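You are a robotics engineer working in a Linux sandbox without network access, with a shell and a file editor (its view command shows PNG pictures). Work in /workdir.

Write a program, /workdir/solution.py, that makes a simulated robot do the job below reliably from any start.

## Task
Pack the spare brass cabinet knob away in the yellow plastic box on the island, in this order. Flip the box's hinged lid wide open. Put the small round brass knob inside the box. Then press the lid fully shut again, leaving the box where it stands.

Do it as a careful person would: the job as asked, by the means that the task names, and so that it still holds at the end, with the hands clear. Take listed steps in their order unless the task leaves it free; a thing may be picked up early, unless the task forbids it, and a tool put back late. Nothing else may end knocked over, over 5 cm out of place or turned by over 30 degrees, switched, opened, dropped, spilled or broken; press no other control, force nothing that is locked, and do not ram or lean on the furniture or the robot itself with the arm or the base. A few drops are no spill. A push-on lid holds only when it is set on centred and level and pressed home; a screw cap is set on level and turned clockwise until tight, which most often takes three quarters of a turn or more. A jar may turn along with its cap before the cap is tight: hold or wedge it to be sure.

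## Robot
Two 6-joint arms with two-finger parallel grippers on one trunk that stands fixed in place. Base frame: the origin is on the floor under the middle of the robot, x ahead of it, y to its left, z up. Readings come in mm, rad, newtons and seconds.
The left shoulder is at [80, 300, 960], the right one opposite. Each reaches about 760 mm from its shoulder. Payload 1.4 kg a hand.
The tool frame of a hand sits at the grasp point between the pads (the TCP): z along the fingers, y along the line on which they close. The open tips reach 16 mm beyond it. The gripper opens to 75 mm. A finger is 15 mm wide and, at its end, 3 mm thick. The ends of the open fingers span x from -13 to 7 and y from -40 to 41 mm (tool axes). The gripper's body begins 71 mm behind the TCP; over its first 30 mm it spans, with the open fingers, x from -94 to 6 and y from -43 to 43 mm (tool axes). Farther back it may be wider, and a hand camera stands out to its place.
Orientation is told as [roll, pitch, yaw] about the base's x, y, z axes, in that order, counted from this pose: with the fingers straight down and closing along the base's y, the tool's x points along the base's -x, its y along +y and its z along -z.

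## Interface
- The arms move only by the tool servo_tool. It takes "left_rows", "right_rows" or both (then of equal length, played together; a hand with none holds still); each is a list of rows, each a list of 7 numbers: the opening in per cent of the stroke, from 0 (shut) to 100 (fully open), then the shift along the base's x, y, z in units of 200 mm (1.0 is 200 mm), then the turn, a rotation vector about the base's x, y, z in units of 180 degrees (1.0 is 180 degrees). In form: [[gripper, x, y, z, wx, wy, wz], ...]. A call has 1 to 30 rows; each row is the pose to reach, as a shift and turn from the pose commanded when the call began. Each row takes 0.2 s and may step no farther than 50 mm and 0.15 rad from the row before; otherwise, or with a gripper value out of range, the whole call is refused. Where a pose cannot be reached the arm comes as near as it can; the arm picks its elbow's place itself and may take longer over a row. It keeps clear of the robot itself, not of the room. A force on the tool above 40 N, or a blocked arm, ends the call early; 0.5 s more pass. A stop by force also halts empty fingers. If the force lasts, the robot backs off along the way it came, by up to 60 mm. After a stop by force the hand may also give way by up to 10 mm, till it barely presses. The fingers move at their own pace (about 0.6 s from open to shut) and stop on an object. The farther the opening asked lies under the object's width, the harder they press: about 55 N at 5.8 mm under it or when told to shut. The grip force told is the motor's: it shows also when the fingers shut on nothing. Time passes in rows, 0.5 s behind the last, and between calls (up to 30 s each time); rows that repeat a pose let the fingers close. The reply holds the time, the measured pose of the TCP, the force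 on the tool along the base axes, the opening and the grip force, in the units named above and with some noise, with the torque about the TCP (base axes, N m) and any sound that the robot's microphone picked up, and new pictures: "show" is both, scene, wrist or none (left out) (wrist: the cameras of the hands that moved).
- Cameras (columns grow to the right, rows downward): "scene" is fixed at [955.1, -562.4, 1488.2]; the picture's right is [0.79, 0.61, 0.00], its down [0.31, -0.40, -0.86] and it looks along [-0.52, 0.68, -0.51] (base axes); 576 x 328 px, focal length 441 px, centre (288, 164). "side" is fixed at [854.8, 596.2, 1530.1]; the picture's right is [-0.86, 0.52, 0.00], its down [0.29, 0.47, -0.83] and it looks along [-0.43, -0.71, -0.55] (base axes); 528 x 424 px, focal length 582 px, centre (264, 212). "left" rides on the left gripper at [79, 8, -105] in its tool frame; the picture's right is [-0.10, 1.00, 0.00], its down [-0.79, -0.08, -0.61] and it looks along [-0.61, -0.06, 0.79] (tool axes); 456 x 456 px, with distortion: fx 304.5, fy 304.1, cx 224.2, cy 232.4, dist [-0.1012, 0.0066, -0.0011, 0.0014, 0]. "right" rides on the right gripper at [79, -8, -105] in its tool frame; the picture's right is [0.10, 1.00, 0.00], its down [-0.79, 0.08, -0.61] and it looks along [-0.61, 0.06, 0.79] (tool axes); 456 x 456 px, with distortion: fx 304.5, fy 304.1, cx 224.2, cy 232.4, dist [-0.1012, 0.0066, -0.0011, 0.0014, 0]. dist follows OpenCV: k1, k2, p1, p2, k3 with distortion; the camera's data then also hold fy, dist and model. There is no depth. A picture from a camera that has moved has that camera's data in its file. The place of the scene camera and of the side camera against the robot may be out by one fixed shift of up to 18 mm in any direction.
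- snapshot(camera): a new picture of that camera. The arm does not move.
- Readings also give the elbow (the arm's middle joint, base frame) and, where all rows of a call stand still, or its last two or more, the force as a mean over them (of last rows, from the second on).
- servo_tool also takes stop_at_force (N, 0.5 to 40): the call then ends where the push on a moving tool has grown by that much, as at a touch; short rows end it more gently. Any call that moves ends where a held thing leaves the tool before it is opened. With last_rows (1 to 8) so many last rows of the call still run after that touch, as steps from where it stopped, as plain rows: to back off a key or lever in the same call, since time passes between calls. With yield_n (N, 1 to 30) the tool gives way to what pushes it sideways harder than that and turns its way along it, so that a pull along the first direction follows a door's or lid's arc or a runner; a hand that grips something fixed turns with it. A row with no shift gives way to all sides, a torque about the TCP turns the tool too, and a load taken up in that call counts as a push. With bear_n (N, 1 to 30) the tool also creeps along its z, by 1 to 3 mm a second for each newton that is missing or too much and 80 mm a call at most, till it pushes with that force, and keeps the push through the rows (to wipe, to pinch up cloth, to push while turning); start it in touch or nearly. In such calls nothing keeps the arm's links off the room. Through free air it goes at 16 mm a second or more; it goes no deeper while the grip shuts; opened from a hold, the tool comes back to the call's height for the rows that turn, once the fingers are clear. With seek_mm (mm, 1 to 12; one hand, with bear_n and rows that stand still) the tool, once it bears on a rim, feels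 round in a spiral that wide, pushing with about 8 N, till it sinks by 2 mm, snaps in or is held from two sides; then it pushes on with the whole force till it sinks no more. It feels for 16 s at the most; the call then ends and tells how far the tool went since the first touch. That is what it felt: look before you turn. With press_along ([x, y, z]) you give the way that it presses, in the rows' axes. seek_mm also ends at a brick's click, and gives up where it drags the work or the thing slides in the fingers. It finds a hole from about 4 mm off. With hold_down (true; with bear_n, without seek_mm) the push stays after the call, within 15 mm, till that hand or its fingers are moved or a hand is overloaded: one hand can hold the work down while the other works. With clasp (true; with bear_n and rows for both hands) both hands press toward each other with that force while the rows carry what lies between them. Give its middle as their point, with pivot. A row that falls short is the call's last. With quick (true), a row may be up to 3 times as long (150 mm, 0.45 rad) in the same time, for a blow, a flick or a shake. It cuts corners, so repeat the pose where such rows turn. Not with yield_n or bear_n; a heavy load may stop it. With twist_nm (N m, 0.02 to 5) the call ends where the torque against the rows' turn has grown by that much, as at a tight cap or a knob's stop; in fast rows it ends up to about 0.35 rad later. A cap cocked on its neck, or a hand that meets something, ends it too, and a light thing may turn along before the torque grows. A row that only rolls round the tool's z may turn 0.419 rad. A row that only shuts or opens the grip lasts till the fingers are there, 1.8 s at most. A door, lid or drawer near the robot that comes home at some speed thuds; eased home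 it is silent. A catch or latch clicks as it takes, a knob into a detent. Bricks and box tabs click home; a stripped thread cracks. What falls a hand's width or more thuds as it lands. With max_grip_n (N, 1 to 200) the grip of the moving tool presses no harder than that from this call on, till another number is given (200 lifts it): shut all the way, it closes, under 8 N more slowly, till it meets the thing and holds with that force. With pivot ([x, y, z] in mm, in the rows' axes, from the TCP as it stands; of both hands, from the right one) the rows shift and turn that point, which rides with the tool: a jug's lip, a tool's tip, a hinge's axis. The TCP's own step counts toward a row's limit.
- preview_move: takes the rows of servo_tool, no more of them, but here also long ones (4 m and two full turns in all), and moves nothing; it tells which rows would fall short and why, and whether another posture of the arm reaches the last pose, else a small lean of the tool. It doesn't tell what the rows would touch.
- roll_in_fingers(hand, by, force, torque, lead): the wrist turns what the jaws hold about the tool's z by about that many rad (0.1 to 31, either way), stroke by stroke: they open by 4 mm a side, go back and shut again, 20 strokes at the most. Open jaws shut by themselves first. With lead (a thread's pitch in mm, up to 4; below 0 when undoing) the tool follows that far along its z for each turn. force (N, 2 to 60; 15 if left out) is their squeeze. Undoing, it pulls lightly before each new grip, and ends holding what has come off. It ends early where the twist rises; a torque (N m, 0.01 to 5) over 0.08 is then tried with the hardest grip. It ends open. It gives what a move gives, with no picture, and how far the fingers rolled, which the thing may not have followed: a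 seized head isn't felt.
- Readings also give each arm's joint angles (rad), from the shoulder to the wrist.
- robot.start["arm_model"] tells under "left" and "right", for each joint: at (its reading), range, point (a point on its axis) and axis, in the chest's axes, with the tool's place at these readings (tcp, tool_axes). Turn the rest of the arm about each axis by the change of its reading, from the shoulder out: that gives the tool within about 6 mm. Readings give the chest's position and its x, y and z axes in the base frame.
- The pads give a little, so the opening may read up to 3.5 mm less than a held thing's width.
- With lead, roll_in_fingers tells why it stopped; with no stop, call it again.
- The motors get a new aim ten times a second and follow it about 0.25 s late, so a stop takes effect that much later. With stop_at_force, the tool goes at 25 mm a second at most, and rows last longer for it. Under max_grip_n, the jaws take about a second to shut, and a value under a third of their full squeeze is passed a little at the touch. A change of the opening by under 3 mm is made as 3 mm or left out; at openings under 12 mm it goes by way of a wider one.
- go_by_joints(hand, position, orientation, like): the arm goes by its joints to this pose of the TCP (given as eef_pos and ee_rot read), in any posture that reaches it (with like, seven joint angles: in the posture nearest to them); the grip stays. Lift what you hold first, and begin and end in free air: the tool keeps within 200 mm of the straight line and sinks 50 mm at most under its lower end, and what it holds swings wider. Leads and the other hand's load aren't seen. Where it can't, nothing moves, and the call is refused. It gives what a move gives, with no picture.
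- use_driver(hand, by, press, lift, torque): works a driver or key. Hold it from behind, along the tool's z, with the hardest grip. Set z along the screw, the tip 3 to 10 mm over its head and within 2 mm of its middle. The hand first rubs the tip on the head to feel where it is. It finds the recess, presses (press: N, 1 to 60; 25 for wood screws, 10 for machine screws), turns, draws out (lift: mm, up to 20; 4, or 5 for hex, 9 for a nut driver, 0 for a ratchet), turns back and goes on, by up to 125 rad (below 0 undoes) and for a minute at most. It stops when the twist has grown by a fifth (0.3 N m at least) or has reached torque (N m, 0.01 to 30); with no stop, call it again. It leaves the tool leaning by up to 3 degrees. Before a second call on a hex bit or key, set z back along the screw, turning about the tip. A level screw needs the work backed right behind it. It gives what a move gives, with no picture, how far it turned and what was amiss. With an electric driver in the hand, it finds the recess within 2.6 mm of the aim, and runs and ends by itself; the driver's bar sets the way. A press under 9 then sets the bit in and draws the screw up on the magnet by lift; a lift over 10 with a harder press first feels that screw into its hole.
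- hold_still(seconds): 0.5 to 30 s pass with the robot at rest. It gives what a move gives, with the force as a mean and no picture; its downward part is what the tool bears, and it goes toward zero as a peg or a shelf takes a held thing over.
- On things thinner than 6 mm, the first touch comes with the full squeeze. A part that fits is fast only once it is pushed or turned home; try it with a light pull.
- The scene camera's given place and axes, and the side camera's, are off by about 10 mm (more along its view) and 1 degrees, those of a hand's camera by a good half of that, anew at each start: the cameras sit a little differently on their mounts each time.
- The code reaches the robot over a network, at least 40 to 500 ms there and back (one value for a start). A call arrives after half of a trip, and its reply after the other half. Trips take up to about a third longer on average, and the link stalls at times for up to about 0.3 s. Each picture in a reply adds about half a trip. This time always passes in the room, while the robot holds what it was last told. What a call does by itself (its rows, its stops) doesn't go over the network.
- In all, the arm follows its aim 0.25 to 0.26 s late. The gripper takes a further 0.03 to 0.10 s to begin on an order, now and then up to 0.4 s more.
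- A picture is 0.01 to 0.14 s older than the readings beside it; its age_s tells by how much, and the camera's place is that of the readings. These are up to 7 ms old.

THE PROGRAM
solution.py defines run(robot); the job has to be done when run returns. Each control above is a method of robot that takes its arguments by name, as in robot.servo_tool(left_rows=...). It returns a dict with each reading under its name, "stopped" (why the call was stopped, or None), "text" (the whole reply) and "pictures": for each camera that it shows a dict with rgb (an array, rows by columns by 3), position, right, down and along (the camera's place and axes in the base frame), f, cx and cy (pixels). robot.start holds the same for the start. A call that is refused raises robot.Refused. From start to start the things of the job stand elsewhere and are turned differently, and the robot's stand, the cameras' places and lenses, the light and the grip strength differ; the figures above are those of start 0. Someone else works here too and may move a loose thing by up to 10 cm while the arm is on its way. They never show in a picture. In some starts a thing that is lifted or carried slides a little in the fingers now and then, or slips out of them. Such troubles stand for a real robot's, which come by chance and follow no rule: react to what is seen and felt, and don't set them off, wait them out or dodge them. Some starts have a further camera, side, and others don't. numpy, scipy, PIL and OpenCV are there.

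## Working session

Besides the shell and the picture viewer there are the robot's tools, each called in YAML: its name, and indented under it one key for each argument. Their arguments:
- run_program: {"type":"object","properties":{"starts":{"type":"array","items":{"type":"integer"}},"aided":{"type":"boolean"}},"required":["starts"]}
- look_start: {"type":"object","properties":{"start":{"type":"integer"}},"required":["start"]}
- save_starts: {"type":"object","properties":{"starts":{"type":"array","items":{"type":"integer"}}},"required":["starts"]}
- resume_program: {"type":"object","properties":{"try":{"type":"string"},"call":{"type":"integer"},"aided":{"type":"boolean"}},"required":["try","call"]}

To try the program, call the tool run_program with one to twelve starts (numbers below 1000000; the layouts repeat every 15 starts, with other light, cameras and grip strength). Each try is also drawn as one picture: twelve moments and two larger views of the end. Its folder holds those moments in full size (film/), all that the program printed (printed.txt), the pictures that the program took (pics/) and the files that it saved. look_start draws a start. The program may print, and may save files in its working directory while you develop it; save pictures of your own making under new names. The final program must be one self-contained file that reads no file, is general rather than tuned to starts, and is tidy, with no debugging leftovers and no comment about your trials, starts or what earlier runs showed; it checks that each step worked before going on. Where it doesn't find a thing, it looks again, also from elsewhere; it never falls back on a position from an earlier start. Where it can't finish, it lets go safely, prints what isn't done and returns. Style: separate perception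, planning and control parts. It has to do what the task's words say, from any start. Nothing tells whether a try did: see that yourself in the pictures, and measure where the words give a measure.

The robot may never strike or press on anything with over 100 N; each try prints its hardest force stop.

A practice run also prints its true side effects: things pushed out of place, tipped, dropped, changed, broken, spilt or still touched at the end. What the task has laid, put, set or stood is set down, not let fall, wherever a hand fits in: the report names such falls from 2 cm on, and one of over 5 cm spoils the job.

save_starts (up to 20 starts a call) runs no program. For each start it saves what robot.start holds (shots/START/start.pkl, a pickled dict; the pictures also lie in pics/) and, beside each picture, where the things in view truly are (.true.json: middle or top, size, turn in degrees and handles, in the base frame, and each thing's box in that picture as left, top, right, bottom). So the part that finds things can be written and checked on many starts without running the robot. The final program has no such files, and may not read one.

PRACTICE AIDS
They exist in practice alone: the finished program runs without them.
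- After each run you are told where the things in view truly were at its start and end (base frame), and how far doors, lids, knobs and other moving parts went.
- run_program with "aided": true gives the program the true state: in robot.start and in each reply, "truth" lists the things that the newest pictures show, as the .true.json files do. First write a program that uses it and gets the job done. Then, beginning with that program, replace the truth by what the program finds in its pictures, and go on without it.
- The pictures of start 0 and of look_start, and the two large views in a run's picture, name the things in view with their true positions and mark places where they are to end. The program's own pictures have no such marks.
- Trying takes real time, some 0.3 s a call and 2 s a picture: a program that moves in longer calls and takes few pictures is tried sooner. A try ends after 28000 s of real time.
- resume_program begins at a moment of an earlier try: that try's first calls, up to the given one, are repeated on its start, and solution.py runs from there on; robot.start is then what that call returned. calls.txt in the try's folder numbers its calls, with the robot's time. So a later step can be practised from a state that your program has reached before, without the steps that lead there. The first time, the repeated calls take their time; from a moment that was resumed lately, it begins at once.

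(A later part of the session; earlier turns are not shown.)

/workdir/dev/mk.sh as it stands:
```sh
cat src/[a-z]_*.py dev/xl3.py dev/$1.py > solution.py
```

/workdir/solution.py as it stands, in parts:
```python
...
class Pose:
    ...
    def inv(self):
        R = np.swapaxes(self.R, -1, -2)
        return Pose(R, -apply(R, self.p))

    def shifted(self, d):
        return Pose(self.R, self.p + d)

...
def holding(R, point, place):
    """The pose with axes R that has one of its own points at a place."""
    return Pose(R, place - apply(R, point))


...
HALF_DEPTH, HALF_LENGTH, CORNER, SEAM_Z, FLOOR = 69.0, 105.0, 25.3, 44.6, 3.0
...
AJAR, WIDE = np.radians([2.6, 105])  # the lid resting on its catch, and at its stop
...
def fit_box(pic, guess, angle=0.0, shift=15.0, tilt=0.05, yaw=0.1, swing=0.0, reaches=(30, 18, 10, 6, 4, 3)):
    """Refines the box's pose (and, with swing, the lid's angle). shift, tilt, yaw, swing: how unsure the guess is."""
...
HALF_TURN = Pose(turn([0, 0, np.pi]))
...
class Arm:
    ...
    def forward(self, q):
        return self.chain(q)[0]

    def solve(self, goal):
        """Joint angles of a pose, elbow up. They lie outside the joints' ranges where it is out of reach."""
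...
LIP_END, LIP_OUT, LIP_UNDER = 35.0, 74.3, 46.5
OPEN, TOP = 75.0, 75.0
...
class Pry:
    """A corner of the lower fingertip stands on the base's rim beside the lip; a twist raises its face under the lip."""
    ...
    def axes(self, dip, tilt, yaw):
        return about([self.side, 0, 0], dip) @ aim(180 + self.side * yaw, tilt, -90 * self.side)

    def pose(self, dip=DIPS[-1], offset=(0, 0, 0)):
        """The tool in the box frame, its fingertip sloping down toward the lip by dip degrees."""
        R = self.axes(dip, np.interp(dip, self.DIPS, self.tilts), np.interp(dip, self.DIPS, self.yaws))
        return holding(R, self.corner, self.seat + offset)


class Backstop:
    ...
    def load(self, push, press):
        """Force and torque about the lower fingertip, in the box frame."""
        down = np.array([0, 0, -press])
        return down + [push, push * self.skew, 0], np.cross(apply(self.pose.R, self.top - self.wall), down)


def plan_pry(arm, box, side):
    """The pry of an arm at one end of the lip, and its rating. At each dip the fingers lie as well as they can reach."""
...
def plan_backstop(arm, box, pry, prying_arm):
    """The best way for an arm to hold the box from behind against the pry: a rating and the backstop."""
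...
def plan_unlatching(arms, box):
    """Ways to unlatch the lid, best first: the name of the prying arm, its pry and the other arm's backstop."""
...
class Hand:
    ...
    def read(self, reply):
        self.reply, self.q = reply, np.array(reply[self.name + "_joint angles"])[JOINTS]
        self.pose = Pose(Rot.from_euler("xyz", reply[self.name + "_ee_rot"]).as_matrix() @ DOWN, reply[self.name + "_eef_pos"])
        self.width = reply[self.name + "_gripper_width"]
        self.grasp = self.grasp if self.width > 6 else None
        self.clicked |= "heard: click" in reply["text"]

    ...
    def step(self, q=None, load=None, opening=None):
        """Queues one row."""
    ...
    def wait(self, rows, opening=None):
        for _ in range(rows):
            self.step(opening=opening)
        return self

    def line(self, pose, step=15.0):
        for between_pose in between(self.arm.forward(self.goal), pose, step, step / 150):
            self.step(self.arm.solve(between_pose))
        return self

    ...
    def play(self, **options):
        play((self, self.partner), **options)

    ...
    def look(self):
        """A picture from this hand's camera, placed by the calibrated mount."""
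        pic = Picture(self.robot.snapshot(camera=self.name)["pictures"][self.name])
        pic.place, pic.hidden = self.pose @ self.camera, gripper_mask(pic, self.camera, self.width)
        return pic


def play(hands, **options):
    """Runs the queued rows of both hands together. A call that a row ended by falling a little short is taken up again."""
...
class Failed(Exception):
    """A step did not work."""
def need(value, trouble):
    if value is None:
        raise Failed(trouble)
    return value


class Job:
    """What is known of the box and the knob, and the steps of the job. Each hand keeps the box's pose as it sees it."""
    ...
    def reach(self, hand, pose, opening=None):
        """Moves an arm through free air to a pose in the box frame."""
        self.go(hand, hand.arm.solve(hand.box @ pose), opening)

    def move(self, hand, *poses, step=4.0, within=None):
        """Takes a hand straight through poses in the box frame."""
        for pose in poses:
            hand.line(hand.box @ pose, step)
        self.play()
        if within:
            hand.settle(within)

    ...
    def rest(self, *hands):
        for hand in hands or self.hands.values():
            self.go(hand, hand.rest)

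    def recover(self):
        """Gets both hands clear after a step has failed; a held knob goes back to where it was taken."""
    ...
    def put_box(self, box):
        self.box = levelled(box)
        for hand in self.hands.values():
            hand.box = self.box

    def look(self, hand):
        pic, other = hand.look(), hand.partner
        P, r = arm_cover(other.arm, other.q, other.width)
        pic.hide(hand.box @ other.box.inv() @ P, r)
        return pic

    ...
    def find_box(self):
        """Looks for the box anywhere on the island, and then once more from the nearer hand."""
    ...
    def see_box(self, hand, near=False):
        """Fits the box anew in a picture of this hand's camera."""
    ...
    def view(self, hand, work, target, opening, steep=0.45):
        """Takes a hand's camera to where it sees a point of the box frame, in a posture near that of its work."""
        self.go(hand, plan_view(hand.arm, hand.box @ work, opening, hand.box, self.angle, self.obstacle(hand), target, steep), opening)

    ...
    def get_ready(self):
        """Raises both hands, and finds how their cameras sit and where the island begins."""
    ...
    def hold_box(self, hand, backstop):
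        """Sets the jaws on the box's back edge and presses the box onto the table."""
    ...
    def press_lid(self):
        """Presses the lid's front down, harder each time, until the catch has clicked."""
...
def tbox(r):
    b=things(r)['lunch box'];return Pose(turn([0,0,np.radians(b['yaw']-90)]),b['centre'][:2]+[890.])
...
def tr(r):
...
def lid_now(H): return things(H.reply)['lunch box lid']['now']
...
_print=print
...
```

```bash
cd /workdir && sed -n 290,540p src/f_job.py
```

```text
        front.box = self.box
        self.view(front, pry.pose(), [40, 0, 45], OPEN)
        self.check_front(front, self.see_box(front))
        pry = plan_pry(front.arm, front.box, pry.side)[1]
        for push in (17, 21, 25):
            self.reach(front, pry.pose(offset=[18, 0, 8]))
            if self.land_pry(front, pry):
                self.twist_pry(front, back, pry, backstop, push)
            front.push((0, 0, 0), (0, 0, 0), 2).line(front.arm.forward(front.goal).shifted(front.box.R @ [20, 0, 8]), 4)
            self.play()
            self.reach(front, pry.pose(offset=[32, 0, 4]))
            gap = gap_width(self.see_box(front, near=True), front.box)
            log('pried', push, gap, H=front)
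            if need(gap, "the seam can't be seen") > SHUT_GAP:
                self.angle = AJAR
                break
        back.opening += 6
        back.push((0, 0, 0), (0, 0, 0), 4).line(back.box @ backstop.pose.shifted(backstop.AWAY * 1.5), 5)
        self.play()
        self.rest(back)
        need(self.angle or None, "the catch holds")

    def swing_open(self):
        """Lifts the unlatched lid over its dead point."""
        hand, way = self.choose(plan_opening)
        self.see_lid(hand, way.poses[0], [45, 0, 45])
        if self.angle == AJAR:
            way = need(plan_opening(hand.arm, hand.box), "the arm doesn't reach the lip")
            self.reach(hand, way.poses[0])
            hand.settle(2)
            self.see_box(hand, near=True)
            self.move(hand, *way.poses[:6], step=3)
            log('  lifted', H=hand)
            self.move(hand, *way.poses[6:], step=10)
            log('  swung', H=hand)
            self.angle = WIDE
            self.back_off(hand, 90)
            fit = self.see_lid(hand, way.poses[0], [-30, 0, 70])
            if fit.angle < np.radians(92):
                raise Failed("the lid is not wide open")

    def open_lid(self):
        if self.angle == 0 and (self.attempt == 0 or self.is_shut()):
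            self.unlatch()
        self.swing_open()
        need(self.angle == WIDE or None, "the lid is still latched")

    def come_down(self, hand, way, into_box):
        self.reach(hand, way.poses[0])
        if into_box:
            self.see_box(hand, near=True)
        self.move(hand, *way.poses[:-1], step=7, within=2)
        self.move(hand, way.poses[-1], step=7)

    def close_in(self, hand, picking):
        """Brings the fingers down round the knob on the island, guided by the hand's camera; gives the way taken."""
        self.view(hand, picking.poses[0], hand.box.inv() @ self.knob, KNOB_GAP)
        self.see_knob(hand)
        for _ in range(3):
            box = levelled(hand.box, self.knob[2])
            picking = need(plan_picking(hand.arm, box, box.inv() @ self.knob, self.angle), "the arm doesn't reach the knob")
            self.go(hand, hand.arm.solve(box @ picking.poses[0]))
            if self.see_knob(hand) < 15:
                break
        for above, within, far in ((18, 6, 30), (0, 3, 15)):
            for _ in range(3):
                hand.line(holding(box.R @ picking.poses[0].R, picking.point, self.knob + [0, 0, above]), 7)
                self.play()
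                hand.settle(2)
                if self.see_knob(hand) > far:
                    raise Failed("the knob has moved")
                log('  at knob', hand.pose @ picking.point - self.knob, H=hand)
                if norm(hand.pose @ picking.point - self.knob - [0, 0, above]) < within:
                    break
        return picking

    def grip(self, hand):
        """Shuts the fingers on the knob. If they have met its flared head instead of its foot, they take it a little higher."""
        hand.wait(5, opening=0)
        self.play()
        log('  grip', hand.width, H=hand)
        if 19.5 < hand.width < 29.5:
            hand.wait(3, opening=KNOB_GAP).line(hand.arm.forward(hand.goal).shifted([0, 0, 4]), 2).wait(5, opening=0)
            self.play()
            log('  regrip', hand.width, H=hand)
        if not 8 < hand.width < 36:
            hand.wait(3, opening=KNOB_GAP)
            self.play()
            raise Failed("the fingers missed the knob")

    def pick_knob(self, hand, picking):
        """Takes the knob by its foot and lifts it."""
        self.rest(hand.partner)
        self.view(hand, picking.poses[0], [-20, 0, 50], KNOB_GAP)
        self.see_box(hand)
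        if self.inside is None:
            picking = self.close_in(hand, picking)
        else:
            self.come_down(hand, picking, True)
        self.knob, self.inside, self.packed = None, None, False
        self.grip(hand)
        self.origin, hand.grasp = hand.pose @ picking.point, picking
        hand.line(hand.arm.forward(hand.goal).shifted([0, 0, CARRY]), 10)
        self.play()

    def set_down(self, hand, spots):
        """Carries the knob to the best of these spots of the box frame and lets go of it there."""
        grasp, into_box = need(hand.grasp, "the knob has slipped out"), outside_wall(spots[0]) < 0
        way = need(plan_placing(hand.arm, hand.box, grasp, spots, self.angle), "the arm doesn't reach the place")
        log('place', way.note[:56])
        self.come_down(hand, way, into_box)
        log('  down', hand.width, H=hand)
        need(hand.grasp, "the knob has slipped out")
        hand.wait(4, opening=max(hand.width + 14, 35))
        hand.grasp, self.packed, self.knob = None, into_box, None if into_box else hand.box @ way.places[-1]
        self.play()
        self.move(hand, way.poses[0], step=10)

    def put_back(self, hand):
        self.set_down(hand, hand.box.inv() @ self.origin[None])

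    def put_down(self, hand):
        """Lowers a knob that is still held onto whatever is under it, and lets go."""
        if hand.grasp:
            above = (hand.pose @ hand.grasp.point)[2] - self.origin[2]
            with contextlib.suppress(Stopped):
                hand.line(hand.pose.shifted([0, 0, -above]), 5).play(stop_at_force=12)
            hand.wait(4, opening=KNOB_GAP).grasp = None
            self.play()

    def ready_knob(self):
        """Finds the knob, and sets it nearer if it can't well be taken from where it lies into the open box."""
        if self.knob is None and self.inside is None:
            need(self.find_knob(), "the knob is not to be seen")
        if self.inside is not None:
            return
        closer = knob_on_island(self.glance(self.knob), self.box, self.angle, self.knob)
        log('  closer', self.knob, closer)
        self.knob = self.knob if closer is None else closer
        direct = plan_packing(self.arms, self.box, self.knob_place())[0]
        if direct < 1:
            rating, name, picking, placing = plan_relay(self.arms, self.box, self.knob_place(), self.angle, self.edge)
            log('relay', direct, rating, name)
            if rating > direct + 0.3:
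                hand, spot = self.hands[name], self.box @ placing.places[-1]
                self.pick_knob(hand, picking)
                self.set_down(hand, hand.box.inv() @ np.r_[spot[:2], self.origin[2]][None])
                self.see_knob(hand)

    def pack_knob(self):
        """Sets the knob on the open box's floor. One that has fallen in is set down anew, if the fingers fit round it."""
        if self.angle < 1:
            self.ready_knob()
            self.open_lid()
        if self.packed and not (self.find_knob() and self.inside is None):
            return
        self.ready_knob()
        _, name, picking, _ = plan_packing(self.arms, self.box, self.knob_place())
        if self.inside is not None and (not name or self.attempt > 5):
            return
        if not name:
            if plan_relay(self.arms, self.box, self.knob_place(), AJAR, self.edge)[1]:
                self.tip_lid()
            else:
                self.no_knob_at, self.knob = self.no_knob_at + [self.knob], None
            raise Failed("no arm reaches the knob while the lid is open")
        hand = self.hands[name]
        log('pack', name, picking.note[:56])
        self.pick_knob(hand, picking)
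        self.set_down(hand, FLOOR_SPOTS)
        if knob_in_box(self.look(hand), hand.box) is None:
            need(self.look_inside(), "the knob is not to be seen in the box")

    def tip_lid(self):
        """Draws the open lid over its dead point, from where it sinks onto its catch."""
        hand, way = self.choose(plan_closing)
        self.view(hand, way.poses[0], [-65, 0, 80], OPEN)
        self.see_box(hand)
        way = need(plan_closing(hand.arm, hand.box), "the arm doesn't reach behind the lid")
        self.reach(hand, way.poses[0], 0)
        self.heard_click()
        self.move(hand, *way.poses[1:], step=7)
        log('  tipped', H=hand)
        self.back_off(hand, 60)

    def heard_click(self):
        """Whether there has been a click since this was last asked."""
        heard = any(hand.clicked for hand in self.hands.values())
        for hand in self.hands.values():
            hand.clicked = False
        return heard

    def press_lid(self):
        """Presses the lid's front down, harder each time, until the catch has clicked."""
        hand, way = self.choose(plan_pressing)
        self.see_lid(hand, way.poses[0], [20, 0, 50])
        need(self.angle < 1 or None, "the lid has stayed open")
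        way = need(plan_pressing(hand.arm, hand.box), "the arm doesn't reach the lid's front")
        self.reach(hand, way.poses[0], 0)
        self.move(hand, way.poses[1].shifted([0, 0, 3]))
        hand.point, self.angle, self.pressed = way.point, AJAR, True
        for force in (12, 17, 22, 27, 32, 36):
            hand.push([0, 0, -force], (0, 0, 0), 8).wait(3).push((0, 0, 0), (0, 0, 0), 6)
            self.play()
            log('  press', force, np.array(hand.reply[hand.name + '_wrist_force']), H=hand)
            if self.heard_click():
                self.angle = 0.0
                break
        self.move(hand, way.poses[0], step=8)

    def is_shut(self):
        hand, way = self.choose(plan_opening)
        self.see_lid(hand, way.poses[0], [45, 0, 45])
        return self.angle == 0

    def shut_lid(self):
        if self.angle == WIDE:
            self.tip_lid()
        if not (self.pressed and self.is_shut()):
            self.press_lid()
            need(self.is_shut() or None, "the lid is not latched")
        self.rest()

    def keep_trying(self, step):
        """Runs a step until it works, getting clear and looking afresh after each failure."""
        for self.attempt in range(ATTEMPTS):
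            try:
                if self.attempt and self.box:
                    self.find_box()
                step()
                return True
            except self.troubles as trouble:
                print(f"{step.__name__}: {trouble}")
                log('  failed', H=self.hands['left'])
                self.recover()
        return False


def run(robot):
    job = Job(robot)
    steps = [(job.get_ready, "raising the hands"), (job.find_box, "finding the box"), (job.ready_knob, "finding the knob"),
             (job.open_lid, "opening the lid"), (job.pack_knob, "putting the knob in"), (job.shut_lid, "shutting the lid")]
    for k, (step, _) in enumerate(steps):
        if not job.keep_trying(step):
            print("Not done:", ", ".join(words for _, words in steps[k:]))
            return
        log('==', step.__name__, job.hands['left'].reply['t'])
    print("Done: the knob is in the box and the lid is latched.")
```

```bash
cd /workdir && ls runs | tail -30 && ls runs/059_start18/pics | head -60 | tr '\n' ' ' && cat dev/mm.py && cat dev/lib.py && cat shots/3/pics/000_scene.true.json | head -c 1800
```

```text
052_start24
052_start25
053_start20
054_start20
054_start24
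054_start26
054_start27
054_start28
054_start29
055_start27
056_start27
057_start27
058_start27
059_start18
059_start19
059_start21
059_start23
059_start26
059_start27
059_start30
059_start32
060_start18
060_start3
061_start19
061_start20
061_start21
061_start23
061_start26
061_start27
061_start28
000_left.json 000_left.png 000_right.json 000_right.png 000_scene.json 000_scene.png 000_side.json 000_side.png 002_left.json 002_left.png 003_right.json 003_right.png 004_scene.json 004_scene.png 006_left.json 006_left.png 009_scene.json 009_scene.png 011_right.json 011_right.png 015_left.json 015_left.png 023_right.json 023_right.png 030_scene.json 030_scene.png 032_left.json 032_left.png 035_left.json 035_left.png 039_right.json 039_right.png 045_left.json 045_left.png 050_left.json 050_left.png 058_left.json 058_left.png 064_left.json 064_left.png 071_left.json 071_left.png 078_left.json 078_left.png 083_left.json 083_left.png 090_left.json 090_left.png 097_left.json 097_left.png 102_left.json 102_left.png 109_scene.json 109_scene.png 111_left.json 111_left.png 113_left.json 113_left.png 117_right.json 117_right.png import sys,cv2,numpy as np,glob
# mm.py run cols size name...
run,c,S=sys.argv[1],int(sys.argv[2]),int(sys.argv[3]);ims=[]
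for n in sys.argv[4:]:
    f=sorted(glob.glob(f'/workdir/runs/{run}/{n}*.png') if '/' in n else glob.glob(f'/workdir/runs/{run}/pics/{n}*.png'))[0]
    im=cv2.imread(f);k=S/max(im.shape[:2]);im=cv2.resize(im,None,fx=k,fy=k,interpolation=cv2.INTER_AREA if k<1 else cv2.INTER_CUBIC)
    t=np.zeros((S,S,3),np.uint8);t[:im.shape[0],:im.shape[1]]=im[:S,:S];cv2.putText(t,f.split('/')[-1][:-4],(2,12),0,0.45,(255,0,255),1);ims.append(t)
while len(ims)%c: ims.append(0*ims[0])
cv2.imwrite('/workdir/dev/m.png',np.vstack([np.hstack(ims[i:i+c]) for i in range(0,len(ims),c)]))
import pickle,json,glob,time,sys
for f in sorted(glob.glob('/workdir/src/[a-d]_*.py')): exec(open(f).read())
np.set_printoptions(suppress=True,precision=2,linewidth=200)
def load(s):
    d=pickle.load(open(f'/workdir/shots/{s}/start.pkl','rb'));T={}
    for f in glob.glob(f'/workdir/shots/{s}/pics/*.true.json'):
        for t in json.load(open(f))['things']: T[t['name']]=t
    b=T['lunch box'];return d,Pose(turn([0,0,np.radians(b['yaw']-90)]),b['centre'][:2]+[890.]),T
def rpic(f):
    d=json.load(open(f[:-4]+'.json'));d['rgb']=cv2.imread(f)[...,::-1];return Picture(d)
def rmount(run,name):
    f=sorted(glob.glob(f'{run}/pics/*_{name}.png'))[1];return find_mount([rpic(f)],1 if name=='left' else -1,75)[0]
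def log(*a,**k): print(*[round(float(x),2) if isinstance(x,(float,np.floating)) else x for x in a])
def hpic(run,name,width):
    n=name.split('_')[1];M=rmount(run,n);pic=rpic(f'{run}/pics/{name}.png')
    pic.place=pic.place@mount(1 if n=='left' else -1).inv()@M;pic.hidden=gripper_mask(pic,M,width);return pic
VERBOSE=1
{"time_s": 0.0, "things": [{"name": "lunch box lid", "centre": [493.0, 148.0, 957.0], "handles": [[502.0, 216.0, 940.0]], "moves": "turns", "axis": [0.99, -0.12, 0.0], "pivot": [484.0, 75.0, 934.0], "now": -0.0, "shut_open": [0.0, 105.0], "box": [298, 176, 402, 235]}, {"name": "brass cabinet knob", "centre": [545.0, -100.0, 903.0], "size": [32.0, 32.0, 26.0], "yaw": 18.0, "tilt": 0, "foot_top_z": [890.0, 916.0], "box": [333, 292, 350, 313]}, {"name": "lunch box", "centre": [493.0, 145.0, 911.0], "size": [210.0, 138.0, 43.0], "yaw": 173.0, "tilt": 0, "foot_top_z": [890.0, 933.0], "box": [298, 209, 402, 249]}, {"name": "shelf edge with loose banding", "centre": [710.0, 350.0, 899.0], "size": [260.0, 100.0, 19.0], "yaw": 90.0, "tilt": 0, "foot_top_z": [890.0, 909.0], "box": [428, 162, 479, 229]}, {"name": "undrilled drawer front", "centre": [740.0, -320.0, 899.0], "size": [330.0, 150.0, 19.0], "yaw": 88.0, "tilt": 0, "foot_top_z": [890.0, 909.0]}]}
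```

```bash
cd /workdir && for r in runs/060* runs/061*; do echo $r; grep -h '|' $r/printed.txt | grep ' L' ; done; grep -v '^  fit' runs/059_start18/log.txt | head -50 | cut -c1-170
```

```text
runs/060_start18
runs/060_start3
runs/061_start19
l1 0.9,1.2 y14 |5: 1.3,-0.4 y14 L-0.0 |-6: 1.1,-2.6 y15 L0.1 |-13: 1.6,-4.8 y13 L-0.0 |-21: 1.9,-4.6 y12 L-0.0 |-32: 2.0,-4.0 y10 L-0.0 end -0.0
runs/061_start20
runs/061_start21
l1 0.3,2.0 y11 |5: 2.0,-0.9 y12 L-0.0 |-6: 1.4,-3.2 y12 L0.9 |-13: 1.2,-3.3 y13 L5.1 |-21: -1.3,-8.7 y12 L4.3 |-32: -3.9,-6.2 y11 L5.6 end 5.7
runs/061_start23
r-1 0.1,4.6 y24 |5: 0.2,0.5 y14 L-0.0 |-6: 0.4,-3.3 y12 L0.2 |-13: 0.9,-9.1 y9 L-0.0 |-21: 1.2,-9.5 y9 L-0.0 |-32: 1.5,-9.7 y8 L-0.0 end -0.0
runs/061_start26
l1 1.1,3.7 y23 |5: 2.4,2.5 y16 L-0.0 |-6: 2.6,-0.3 y11 L-0.0 |-13: 4.2,-1.6 y9 L0.0 |-21: 3.9,-1.5 y9 L0.0 |-32: 3.1,-0.8 y9 L0.0 end -0.0
runs/061_start27
r-1 1.1,4.0 y24 |5: 2.4,3.9 y14 L-0.0 |-6: 3.7,2.9 y9 L-0.0 |-13: 2.7,1.1 y9 L-0.0 |-21: 1.8,-2.0 y9 L0.0 |-32: 1.8,-1.1 y9 L-0.0 end -0.0
runs/061_start28
    self.play();o+=' |%.0f: %s L%.1f'%(dip,true_corner(front,pry),lid_now(front))
edges [np.float64(328.0), np.float64(322.0)]
== get_ready 2.3
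box [ 3.  11.3] 179.73 0.95 82 0.05 0.0
box [-0.8  7. ] -178.88 0.85 139 0.0 0.0
== find_box 8.6
  peaks [(0.43, array([556., -74., 890.]))]
  closer [556. -74. 890.] [ 527.5 -106.8  873.2]
== ready_knob 16.4
unlatch right -1 49.0 9.0 room 0.23 spare 86 lead 45 gap 37 w 44.0 skew 0 
pinned [ 2.2 -0.4 -3.5]  |box 0,-2,1 1d lid -0.0
open_lid: the catch is on the box's other side
  failed  |box 0,-2,1 1d lid -0.0
box [ 1.9 10.3] -0.69 0.98 85 -0.22 0.0
box [-0.3  5.8] 0.95 0.84 147 0.0 0.0
plan_opening left r 1.90 room 0.33 spare 55 clear 38 low 48 tilt 66 z [-
lid 0.0 0.18  |box 0,-2,1 1d lid -0.0
unlatch left 1 49.0 9.0 room 0.63 spare 100 lead 48 gap 40 w 44.0 skew 0
pinned [ 0.  -0.8 -4.2]  |box 0,-1,1 1d lid -0.0
  miss [ 0.7  1.4 -1.7]  |box 0,-1,1 0d lid -0.0
pried 17 0.23  |box 0,-1,1 0d lid -0.0
  miss [ 0.7  1.2 -2.1]  |box 0,-1,1 0d lid -0.0
pried 21 0.28  |box 1,0,1 0d lid -0.0
  miss [ 0.5 -0.4 -0.9]  |box 1,0,1 0d lid -0.0
pried 25 0.33  |box 1,0,1 0d lid -0.0
open_lid: the catch holds
  failed  |box 0,0,1 0d lid -0.0
box [ 3.1 11. ] -0.18 0.97 85 -0.06 0.0
box [-1.2  5.9] 0.95 0.84 148 0.0 0.0
plan_opening left r 1.90 room 0.26 spare 48 clear 38 low 48 tilt 66 z [-
lid 0.0 0.37  |box 0,0,1 0d lid -0.0
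unlatch left 1 49.0 10.5 room 0.55 spare 77 lead 50 gap 43 w 44.0 skew 0 
pinned [ 1.6 -1.  -4. ]  |box 1,3,1 -1d lid -0.0
  miss [ 0.9  0.  -1. ]  |box 1,4,1 -1d lid -0.0
pried 17 0.16  |box 1,3,1 -2d lid -0.0
  miss [ 0.5  1.5 -1.3]  |box 1,3,1 -2d lid -0.0
pried 21 0.29  |box 1,2,1 -3d lid -0.0
  miss [0.  1.3 2. ]  |box 1,3,1 -2d lid -0.0
pried 25 0.21  |box 2,0,1 -5d lid -0.0
open_lid: the catch holds
  failed  |box 2,1,1 -5d lid -0.0
box [ 3.5 11.2] -0.25 0.99 85 -0.24 0.0
box [-1.6  6. ] 0.75 0.9 156 0.0 0.0
plan_opening left r 1.83 room 0.21 spare 39 clear 38 low 48 tilt 66 z [-
lid 0.0 0.23  |box 2,1,1 -5d lid -0.0
unlatch left 1 49.0 18.0 room 0.85 spare 138 lead 44 gap 42 w 44.0 skew 0
pinned [ 1.9 -1.4 -1.6]  |box 2,2,1 -5d lid -0.0
  miss [ 1.1  0.1 -1.3]  |box 2,2,1 -5d lid -0.0
pried 17 0.19  |box 2,2,1 -5d lid -0.0
  miss [ 1.1 -0.5 -0.5]  |box 2,2,1 -5d lid -0.0
pried 21 0.18  |box 2,2,1 -5d lid -0.0
```

```bash
cd /workdir && python3 dev/mm.py 059_start18 3 456 050 058 064 071 078 083 && grep -h ' L' runs/060*/printed.txt runs/061_start20/printed.txt | tail -3; cat runs/059_start18/calls.txt | sed -n 50,66p | cut -c1-200
```

```text
50 111.9 s snapshot
51 113.8 s servo_tool
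52 115.4 s servo_tool
53 116.9 s servo_tool
54 118.4 s servo_tool
55 119.8 s servo_tool
56 120.2 s snapshot
57 122.0 s servo_tool
58 123.5 s servo_tool
59 125.0 s servo_tool
60 126.4 s servo_tool
61 128.2 s servo_tool
62 128.6 s snapshot
63 135.8 s servo_tool
64 138.2 s servo_tool
65 141.4 s servo_tool
66 141.7 s snapshot
```

View /workdir/dev/m.png

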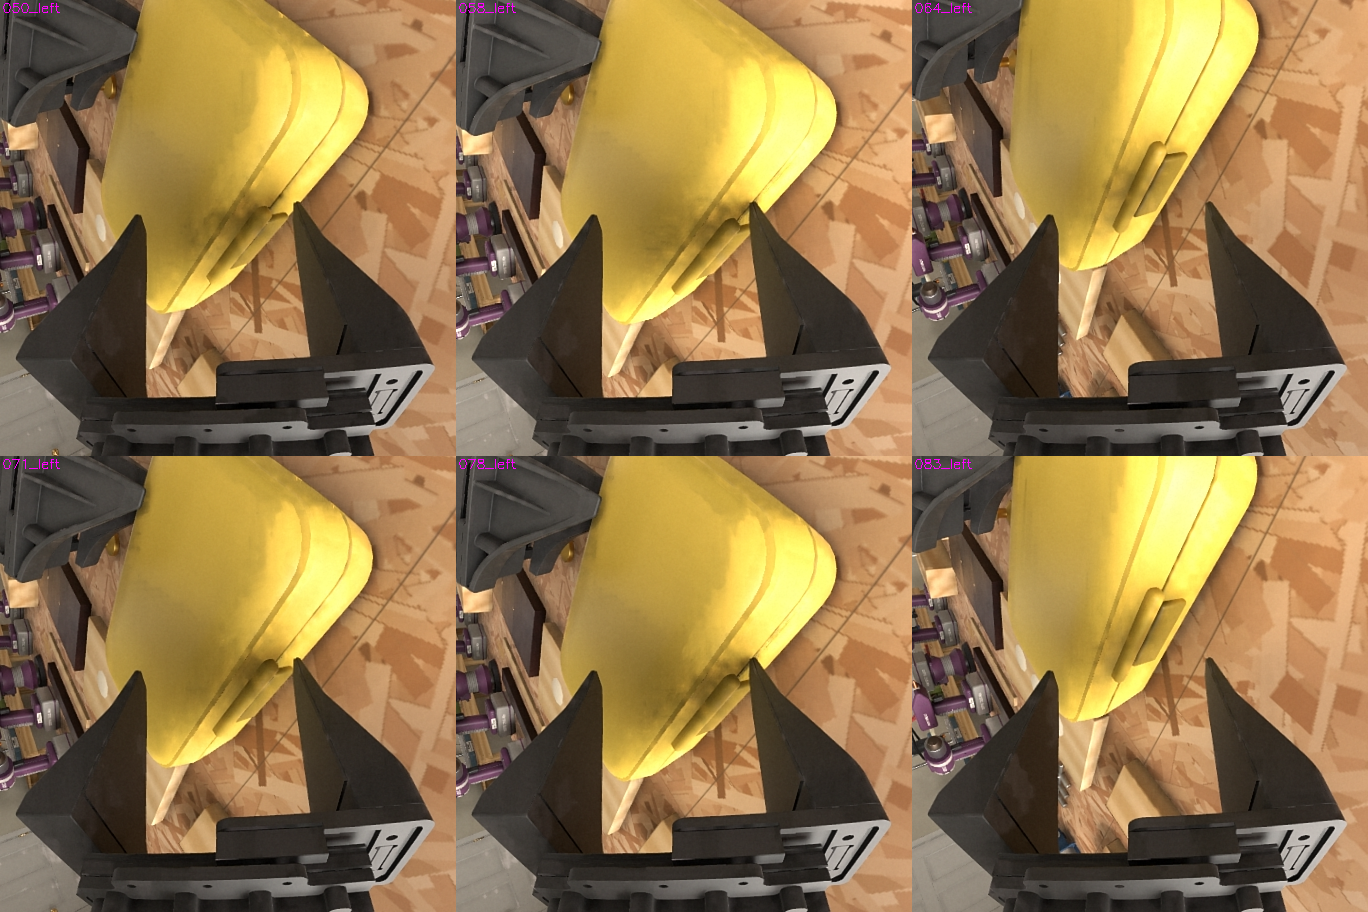

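```bash
cd /workdir && ls -lt dev | head -70 | awk '{print $6,$7,$8,$9,$5}' | tr '\n' ';'; echo; ls runs | cut -c1-3 | uniq -c | awk '{printf "%s:%s ",$2,$1}'; ls runs/010*; ls runs/061_start19
```

```text
    ;Dec 28 05:05 m.png 1955777;Dec 28 05:01 e3.py 1263;Dec 28 04:57 m3.png 472134;Dec 28 04:57 m2.png 927426;Dec 28 04:57 m1.png 1005220;Dec 28 04:31 s16.py 880;Dec 28 04:29 src_058 4096;Dec 28 04:28 s15.py 496;Dec 28 04:24 e2.py 54;Dec 28 04:10 xl3.py 3269;Dec 28 03:50 p12.py 1009;Dec 28 03:50 inbox.pkl 104812366;Dec 28 03:50 p11.py 1201;Dec 28 03:38 p10.py 1171;Dec 28 03:25 e1.py 1824;Dec 28 03:25 ed.py 347;Dec 28 03:24 p9.py 1036;Dec 28 03:06 mm.py 692;Dec 28 02:31 src_048 4096;Dec 28 02:29 p8.py 842;Dec 28 02:28 p7.py 710;Dec 28 02:17 lib.py 1035;Dec 28 02:15 p6.py 1010;Dec 28 02:13 p5.py 1931;Dec 28 02:12 p4.py 1008;Dec 28 02:04 full.py 0;Dec 28 02:02 s14.py 940;Dec 28 01:58 p3.py 720;Dec 28 01:57 p1.py 828;Dec 28 01:56 p2.py 524;Dec 28 01:51 k1.py 824;Dec 28 01:49 s9.py 361;Dec 28 01:48 s13.py 1062;Dec 28 01:42 s12.py 1743;Dec 28 01:38 s11.py 1421;Dec 28 01:38 f_job_v2.py 6606;Dec 28 01:38 d_plan_v2.py 11158;Dec 28 01:32 e44.py 1136;Dec 28 01:25 e40.py 791;Dec 28 01:08 pinch_job.py 6487;Dec 28 01:08 pinch_plan.py 10492;Dec 28 01:07 s10.py 1290;Dec 28 00:46 e34.py 946;Dec 28 00:29 e33.py 1451;Dec 28 00:22 e32.py 1693;Dec 28 00:12 e31.py 134;Dec 28 00:12 mk.sh 54;Dec 28 00:11 old_plan.py 10494;Dec 28 00:04 s8.py 1920;Dec 27 23:55 e30.py 3287;Dec 27 23:51 e29.py 4054;Dec 27 23:47 e28.py 3914;Dec 27 23:46 t10.py 390;Dec 27 23:43 e27.py 1112;Dec 27 23:35 e26.py 2864;Dec 27 23:34 s7.py 781;Dec 27 23:21 e25.py 3096;Dec 27 23:20 s6.py 331;Dec 27 23:19 t9.py 1428;Dec 27 23:19 cm.py 470;Dec 27 23:15 e24.py 2194;Dec 27 23:15 xl2.py 1924;Dec 27 23:13 s5.py 1212;Dec 27 23:10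 s4.py 959;Dec 27 23:08 s3.py 1045;Dec 27 22:58 e23.py 2513;Dec 27 22:53 e22.py 1749;Dec 27 22:50 e21.py 2047;Dec 27 22:48 e20.py 1971;
002:1 003:1 004:1 005:1 006:1 007:1 008:1 009:1 010:1 011:1 012:1 013:1 014:1 015:1 016:1 017:1 018:1 019:1 020:1 021:1 022:1 023:1 024:1 025:1 026:2 027:3 028:3 029:2 030:3 031:3 032:3 033:3 034:3 035:2 036:2 037:1 038:4 039:1 040:3 041:4 042:4 043:1 044:1 045:4 046:6 047:3 048:4 049:6 050:1 051:1 052:4 053:1 054:6 055:1 056:1 057:1 058:1 059:8 060:2 061:7 calls.txt
film
film.png
log.pkl
pics
printed.txt
solution.py
calls.txt
film
film.png
log.txt
pics
printed.txt
solution.py
trace.txt
```

```bash
cd /workdir && ls dev/e*.py | tr '\n' ' '; echo; grep -n '"""' dev/pinch_plan.py dev/pinch_job.py | cut -c1-200 | head -30; grep -h '^#' dev/e[0-9]*.py | cut -c1-160 | head -30; for n in 010 012 014 016 018 020 022 024; do echo "== $n"; tail -n 6 runs/${n}_*/printed.txt | cut -c1-170; done
```

```text
dev/e1.py dev/e10.py dev/e11.py dev/e12.py dev/e13.py dev/e14.py dev/e15.py dev/e16.py dev/e17.py dev/e18.py dev/e19.py dev/e2.py dev/e20.py dev/e21.py dev/e22.py dev/e23.py dev/e24.py dev/e25.py dev/e26.py dev/e27.py dev/e28.py dev/e29.py dev/e3.py dev/e30.py dev/e31.py dev/e32.py dev/e33.py dev/e34.py dev/e4.py dev/e40.py dev/e44.py dev/e5.py dev/e6.py dev/e7.py dev/e8.py dev/e9.py dev/ed.py dev/explib.py 
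dev/pinch_plan.py:9:    """Points on the edges of both fingers at these distances from their tips, in the tool frame."""
dev/pinch_plan.py:17:    """The hand behind its fingers, as balls in the tool frame: centres and radii."""
dev/pinch_plan.py:27:    """Forearm, hand and fingers as balls in the base frame."""
dev/pinch_plan.py:38:    """Balls that together cover the hand and the forearm."""
dev/pinch_plan.py:46:    """Least distance between two sets of balls; the first may be a stack."""
dev/pinch_plan.py:53:    """Level distance of points (box frame) from the box's outline at the seam."""
dev/pinch_plan.py:59:    """Distance of points (box frame) from the box with its lid at an angle."""
dev/pinch_plan.py:81:    """For a lift on the lip: the hook's force on the box, and the lifter's force and torque at the lip (box frame)."""
dev/pinch_plan.py:93:    """One hand pinches the lip by its ends; the other one's shut fingertips stand on the rim of the base, in the seam."""
dev/pinch_plan.py:101:    """The best pose (box frame) with the fingers' slanted edges along the wall either side of the lip, and its rating."""
dev/pinch_plan.py:113:    """Steep stands of the fingertips on the rim round a front corner, with ratings."""
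dev/pinch_plan.py:139:    """Ways to unlatch the lid, best first."""
dev/pinch_plan.py:152:    """How far an arm keeps from the table with what lies on it, the box and the other arm."""
dev/pinch_plan.py:159:    """Joint angles to pass on the way between two postures, chosen so that the arm keeps clear."""
dev/pinch_plan.py:179:    """A posture from which the hand's camera sees a point of the box frame, as like a working pose as can be."""
dev/pinch_job.py:4:    """A step did not work."""
dev/pinch_job.py:25:        """Moves an arm through free air."""
dev/pinch_job.py:42:        """Fits the box in a new picture of this hand's camera."""
== 010
16  right t 29.3 cmd [ 380.7  -12.  1004.6] err [ 3.5  0.8 -0.7] [-0.3  0.6  0.2] F [4.9, 4.5, 2.6] w 0.0 None  box [515.0, 65.0, 911.0] -163.0 tilt 0 lid -0.0
17  right t 30.7 cmd [425.  -60.6 980.7] err [2.2 0.3 3.6] [-0.  -0.3 -0.3] F [1.8, 0.5, 2.3] w 0.0 None  box [515.0, 65.0, 911.0] -163.0 tilt 0 lid -0.0
18  right t 32.8 cmd [463.2 -60.5 993.2] err [ 0.1 -2.2  1.2] [ 0.3 -0.2 -0.7] F [-5.6, -2.5, -0.2] w 0.0 None  box [515.0, 65.0, 911.0] -163.0 tilt 0 lid -0.0
19  right t 34.2 cmd [500.7 -63.6 976.4] err [-3.3  0.1  0.9] [ 0.   0.2 -0.2] F [-8.0, -0.7, -0.2] w 0.0 None  box [515.0, 65.0, 911.0] -163.0 tilt 0 lid -0.0
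20  right t 36.1 cmd [ 525.2  -53.1 1013.7] err [-1.3 -1.9  2.4] [ 0.5 -0.3 -0.1] F [0.5, -0.2, -1.2] w 0.0 None  box [515.0, 65.0, 911.0] -163.0 tilt 0 lid -0.0
21  right t 37.7 cmd [ 475.3  -19.4 1047.3] err [ 0.6 -0.3 -3.7] [-0.2  0.6  0.4] F [4.9, 3.4, 2.3] w 0.0 None  box [515.0, 65.0, 911.0] -163.0 tilt 0 lid -0.0
== 012
21 spread w 17.8 tips [ 68.  -10.9  26.7] [71.6  1.6 46.7] lean 10.2 sup 0.83 125 sd [0.5 0.3 0.5] ang 0.0 err [-0.1  1.8  1.2] g 0.1  box [601.0, 71.0, 912.0] -114.0 til
22 spread w 21.6 tips [ 67.6 -12.   23.8] [71.8  2.3 47. ] lean 10.2 sup 0.83 125 sd [0.6 0.3 0.6] ang 0.0 err [-0.1  1.2  0.8] g 0.1  box [601.0, 71.0, 912.0] -114.0 til
23 spread w 25.4 tips [ 67.3 -14.4  20.5] [72.2  1.9 46.9] lean 10.5 sup 0.84 126 sd [0.8 0.4 0.5] ang 0.0 err [ 0.2  1.1 -0.2] g 0.2  box [600.0, 71.0, 912.0] -113.0 til
24 spread w 30.5 tips [ 69.6 -16.5  19.8] [74.9  2.4 50.6] lean 9.8 sup 0.86 128 sd [0.6 0.4 0.5] ang 0.0 err [ 0.8  1.5 -0.1] g 0.2  box [602.0, 70.0, 912.0] -113.0 tilt
25 spread w 35.4 tips [ 68.6 -17.8  18.6] [74.8  3.6 53.5] lean 10.0 sup 0.86 126 sd [0.5 0.4 0.5] ang 0.0 err [0.3 1.3 0.6] g 0.1  box [602.0, 70.0, 912.0] -113.0 tilt 0
26 back w 12.4 tips [84.7 -8.7 24.8] [87.4  0.8 40.3] lean 10.1 sup 0.89 125 sd [0.6 0.3 0.6] ang 0.0 err [ 1.3  1.1 -1.7] g 0.1  box [602.0, 69.0, 912.0] -113.0 tilt 0 l
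== 014
F19 A [ 17.5 -10.2  57.6] B [23.8 26.6 64.3] back [19.6 19.1 34.9] F [ 2.6  6.5 -1.1] M [-0.1  0.1  0. ]  box [419.0, 63.0, 970.0] -137.0 tilt 39 lid -0.0
F22 A [18.1 -7.9 56.1] B [24.2 28.8 63.6] back [20.1 19.4 35. ] F [ 2.2  4.6 -0.4] M [-0.1  0.   0. ]  box [418.0, 63.0, 970.0] -137.0 tilt 39 lid -0.0
F25 A [18.7 -6.8 55.4] B [24.7 29.8 63.6] back [20.5 19.6 35.2] F [ 0.6  1.3 -0.8] M [-0.1  0.  -0. ]  box [418.0, 62.0, 970.0] -137.0 tilt 39 lid -0.0
unloaded A [ 70.3 -25.6  23. ] B [70.3 10.7 34.2] back [-66.2 -28.4  38.6] F [-1.1 -1.2 -0.9] M [ 0.   0.1 -0. ]  box [402.0, 317.0, 22.0] -126.0 tilt 0 lid -0.0 heard: t
 box [402.0, 317.0, 22.0] -126.0 tilt 0 lid -0.0
away A [112.2 -21.4  27.3] B [112.1  14.6  39.3] back [-119.7  -30.2   72.1] F [-0.9  0.1 -1.9] M [0. 0. 0.]  box [402.0, 317.0, 22.0] -126.0 tilt 0 lid -0.0
== 016
table 25 90 16.5 1/0:0.19 2/0:0.29 3/0:0.37 3/0:0.39 4/0:0.59 7/0:0.78 16/0:0.81
table 45 90 14.5 1/0:0.27 2/0:0.32 2/0:0.32 3/0:0.45 4/0:0.66 8/0:0.76 14/0:0.77
lid 30 0 13.6 2/0:0.69 3/0:0.72 16/13:0.17
lid 45 0 7.9 3/0:0.04 3/0:0.33 11/8:0.37 41/10:0.22
lid 45 10 9.8 3/0:0.60 4/0:0.71 28/10:0.04
lid 45 90 9.0 1/0:-1.50 2/0:-0.43 11/0:0.41 12/0:0.44 30/5:0.27
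== 018
44 44.5 0.1 [46.7 83.3 28.2]  box [531.0, 58.0, 912.0] -160.0 tilt 0 lid -0.0
40 39.5 0.0 [46.9 83.1 28.2]  box [534.0, 57.0, 912.0] -160.0 tilt 0 lid -0.0
35 34.6 0.0 [47.  83.3 28.1]  box [535.0, 57.0, 912.0] -160.0 tilt 0 lid -0.0
30 29.6 0.0 [47.4 82.9 28.1]  box [535.0, 56.0, 912.0] -160.0 tilt 0 lid -0.0
29.6 0.1  box [535.0, 56.0, 912.0] -160.0 tilt 0 lid -0.0
29.6 0.0 [1.0, 0.8, -2.6]  box [535.0, 56.0, 912.0] -160.0 tilt 0 lid -0.0
== 020
right_joint angles: [0.005, 0.138, 0.0, 2.065, 0.934, 1.576, -0.003]
right_elbow: [116.1, -300.0, 1221.0]
chest position: [-0.6, -0.1, 959.9]
chest axes: [[1.0, 0.0, 0.0009], [0.0, 1.0, 0.0003], [-0.0009, -0.0003, 1.0]]
stops so far: 4
[0.1, 0.1, -1.8] [528.8 318.2 924.2] None ['stops so far: 4']
== 022
tw 5 A [66.5 56.1 50.1] edge [ 0.4 -5.8] back [-67.1  57.9  46.3] F [-10.2  -0.3  -2.8] Fb [ 8.5 -0.2 -2.7] 30 40  box [515.0, 65.0, 912.0] -163.0 tilt 0 lid -0.0
tw 10 A [66.3 54.9 50.6] edge [  0.3 -10.9] back [-67.1  57.9  46.3] F [-10.5  -0.7  -2.9] Fb [ 8.5 -0.2 -2.7] 32 40  box [515.0, 65.0, 912.0] -163.0 tilt 0 lid -0.0
tw 15 A [66.  54.3 51.5] edge [  0.1 -16.2] back [-67.1  57.9  46.3] F [-10.2  -0.7  -2.4] Fb [ 8.5 -0.2 -2.7] 32 40  box [515.0, 65.0, 912.0] -163.0 tilt 0 lid -0.0
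tw 21 A [66.1 52.8 52.4] edge [ -0.3 -21.3] back [-67.1  57.9  46.3] F [-10.6  -0.8  -3.1] Fb [ 8.5 -0.2 -2.7] 34 40  box [515.0, 65.0, 912.0] -163.0 tilt 0 lid -0.0
unload A [70.9 56.4 44.4] edge [ -0.1 -20.7] back [-71.   51.3  49.6] F [-1.2 -0.3 -1.5] Fb [0.3 0.1 0.7] 2 8  box [515.0, 65.0, 912.0] -163.0 tilt 0 lid -0.0
end A [102.6  59.4  57.1] edge [  0.  -20.1] back [-101.9   50.    78.3] F [0.8 0.1 0.7] Fb [-0.7  0.7  1.5] 2 7  box [515.0, 65.0, 912.0] -163.0 tilt 0 lid -0.0
== 024
tw 5 A [ 65.4 -41.7  25. ] B [ 67.  -17.   17.2] back [-59.3 -13.1  44.7] F [-12.    2.4   0.5] M [ 0.5 -9.   1.3] Fb [14.4 -1.4 -3.4] 49 78  box [513.0, 71.0, 912.0] -16
tw 7 A [ 65.4 -42.4  23.4] B [ 67.  -17.5  16.3] back [-59.3 -13.1  44.7] F [-11.1   2.8   1.1] M [ 0.4 -8.9 -0.4] Fb [14.4 -1.4 -3.4] 49 78  box [513.0, 72.0, 912.0] -16
tw 9 A [ 65.2 -42.7  21.3] B [ 67.  -17.5  15.1] back [-59.3 -13.1  44.7] F [-10.8   2.5   1.5] M [-0.6 -7.5 -0.2] Fb [14.4 -1.4 -3.4] 49 78  box [513.0, 72.0, 912.0] -16
tw 11 A [ 65.2 -43.6  20.1] B [ 66.9 -18.2  14.7] back [-59.3 -13.1  44.7] F [-10.8   2.7   1.5] M [-0.4 -6.3 -1.4] Fb [14.4 -1.4 -3.4] 49 78  box [513.0, 72.0, 912.0] -1
unload A [ 71.5 -42.8  24.5] B [ 72.8 -17.2  20.3] back [-69.1 -26.4  47.2] F [-0.2  0.1  0.6] M [ 0.2 -1.2  0.3] Fb [-0.3  0.4  1.2] 4 10  box [515.0, 72.0, 912.0] -168.
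end A [101.5 -42.7  29.5] B [102.8 -17.1  25.4] back [-99.7 -26.3  78.6] F [1.5 0.8 1.1] M [-0.2  0.1  0.3] Fb [-0.1  0.5  0.3] 6 4  box [515.0, 72.0, 912.0] -168.0 tilt 
```

```bash
cd /workdir && cat > dev/x1.py <<'EOF'
import json
def measure(h,pry):
    fit=fit_box(h.look(),h.box,tilt=0.02,yaw=0.04)
    if not fit or fit.support<0.45: return None
    T=fit.pose.inv()@h.pose
    c=T@pry.corner*[1,pry.side,1]-[HALF_DEPTH-1,LIP_END,SEAM_Z+0.4]
    return [round(float(v),1) for v in (*c,np.degrees(np.arcsin(-T.R[0,0])),np.degrees(np.arccos(-T.R[2,2])),np.degrees(np.arcsin(T.R[2,0])))]
def draw(rng):
    U=lambda a,b: round(float(rng.uniform(a,b)),2)
    return dict(tilt=U(42,66),yaw=U(4,18),lever=U(5,11),push=U(16,30),down=U(0,0.3),sideF=U(-0.05,0.25),sink=U(0,5),dip0=U(14,30),rows=int(rng.choice([8,16])),z=U(1,4),dip1=-36)
def trial(job,front,back,side,backstop,P):
    Pry.TILT,Pry.YAW,Pry.LEVER=P['tilt'],P['yaw'],P['lever']
    Pry.DIPS=np.array([P['dip1'],-24,-12,0,6,12,P['dip0']])
    rating,pry=plan_pry(front.arm,front.box,side)
    if rating==-np.inf:
        Pry.DIPS=np.array([-32,-24,-12,0,6,12,min(P['dip0'],20)]);P['dip0'],P['dip1']=float(Pry.DIPS[-1]),-32
        rating,pry=plan_pry(front.arm,front.box,side)
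        if rating==-np.inf: raise Failed('no pry')
    P['tilts'],P['yaws']=pry.tilts.tolist(),pry.yaws.tolist()
    d0=pry.DIPS[-1];hand=front
    job.reach(front,pry.pose(d0,offset=[18,0,8]))
    hand.point,wanted,trim=pry.corner,np.array([0,0,P['z']]),np.zeros(3)
    job.move(hand,pry.pose(d0,offset=[9,0,4]),within=2)
    job.see_box(hand,near=True)
    for k in range(3):
        job.move(hand,pry.pose(d0,offset=wanted+trim+[2.5,0,0]),within=0.7)
        hand.line(hand.box@pry.pose(d0,offset=wanted+trim),2).push([-3.5,0,0],(0,0,0),3)
        job.play()
        m=measure(hand,pry);P['land']=m
        miss=np.array([0,(m[1]-P['lever'])*side,m[2]-P['z']]) if m else np.zeros(3)
        if abs(miss[1])<2 and abs(miss[2])<2.2 or k==2: break
        trim-=0.6*np.clip(miss,-4,4);hand.push((0,0,0),(0,0,0),2)
    push=P['push']
    first=front.box.inv()@front.arm.forward(front.goal)@pry.corner-pry.seat
    front.push(push*np.array([-1,-backstop.skew,-P['down']]),(0,0,0),6)
    back.push(*backstop.load(push-2,10),6)
    base=front.load.copy()
    for dip in np.linspace(d0,pry.DIPS[0],P['rows']+1)[1:]:
        f=np.interp(dip,[-12,4],[1,0])*P['sideF']*push*-side
        front.step(front.arm.solve(front.box@pry.pose(dip,first-[0,0,np.interp(dip,[-10,10],[P['sink'],0])])),load=base+np.r_[front.box.R@[0,f,0],0,0,0])
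    front.wait(1)
    job.play()
    P['F']=(front.box.R.T@np.array(front.reply[front.name+'_wrist_force'])).round(1).tolist()
    P['end']=measure(front,pry);P['lid1']=lid_now(front)
    front.push([-3,0,0],(0,0,0),5);back.push(*backstop.load(1.5,8),5)
    front.push((0,0,0),(0,0,0),2).line(front.arm.forward(front.goal).shifted(front.box.R@[20,0,8]),4)
    job.play()
    P['lid']=lid_now(front)
    if P['lid']>1:
        R=pry.axes(0,50,max(pry.yaws[3],9));y=side*30
        job.reach(front,pry.pose(0,offset=[25,0,10]))
        job.move(front,holding(R,pry.corner,np.array([85,y,100])),holding(R,pry.corner,np.array([42,y,95])),step=10)
        job.move(front,holding(R,pry.corner,np.array([42,y,79])))
        for force in (8,11,14,17,20,24,28,33):
            front.push([0,0,-force],(0,0,0),3).wait(1);job.play()
            if lid_now(front)<0.5: break
        P['relatch']=force
        front.push((0,0,0),(0,0,0),4)
        job.move(front,holding(R,pry.corner,np.array([42,y,100])),holding(R,pry.corner,np.array([90,y,95])),step=10)
        if lid_now(front)>0.5: raise Failed('no relatch')
def series(job,rng,n):
    Pry.TILT,Pry.YAW,Pry.LEVER=49.,9.,9.;Pry.DIPS=np.array([-32.0,-24,-12,0,7,14,20])
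    ways=need(plan_unlatching(job.arms,job.box) or None,'reach');ways=[w for w in ways if w[0]>ways[0][0]-0.5]
    _,name,pry,backstop=ways[rng.integers(len(ways))]
    front=job.hands[name];back=front.partner
    job.rest(front);job.view(back,backstop.pose,[-20,0,45],30);job.see_box(back)
    backstop=need(plan_backstop(back.arm,back.box,pry,front.arm)[1],'behind')
    job.hold_box(back,backstop);front.box=job.box
    job.view(front,pry.pose(),[40,0,45],OPEN);job.see_box(front)
    for k in range(n):
        P=draw(rng);P.update(hand=name,side=pry.side,skew=backstop.skew,k=k)
        try: trial(job,front,back,pry.side,backstop,P)
        except job.troubles as e:
            P['err']=str(e)[:60];raise
        finally:
            P['box']=tr(front.reply);open('trials.jsonl','a').write(json.dumps(P)+'\n')
            OUT.append('E' if 'err' in P else 'x' if P.get('lid',0)>1 else '.')
    back.opening+=6
    back.push((0,0,0),(0,0,0),4).line(back.box@backstop.pose.shifted(backstop.AWAY*1.5),5)
    job.play();job.recover()
OUT=[];SERIES,PER=5,6
def run(robot):
    global print
    print=lambda *a: open('log.txt','a').write(' '.join(map(str,a))+'\n')
    job=Job(robot);job.get_ready();rng=np.random.default_rng(int(abs(job.hands['left'].pose.p.sum())*1000)+SEED)
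    for s in range(SERIES):
        try:
            job.angle=0.0;job.find_box()
            if job.box.R[:,0]@tbox(job.hands['left'].reply).R[:,0]<0: job.put_box(job.box@HALF_TURN)
            if lid_now(job.hands['left'])>1: job.angle=AJAR;job.press_lid();job.rest();job.angle=0.0
            series(job,rng,PER)
        except job.troubles as e:
            print('ERR',e);job.recover()
        OUT.append(' ')
    _print(''.join(OUT))
SEED=1
EOF
sh dev/mk.sh x1 && python3 -c "import ast;ast.parse(open('solution.py').read())" && nproc
```

```text
2
```

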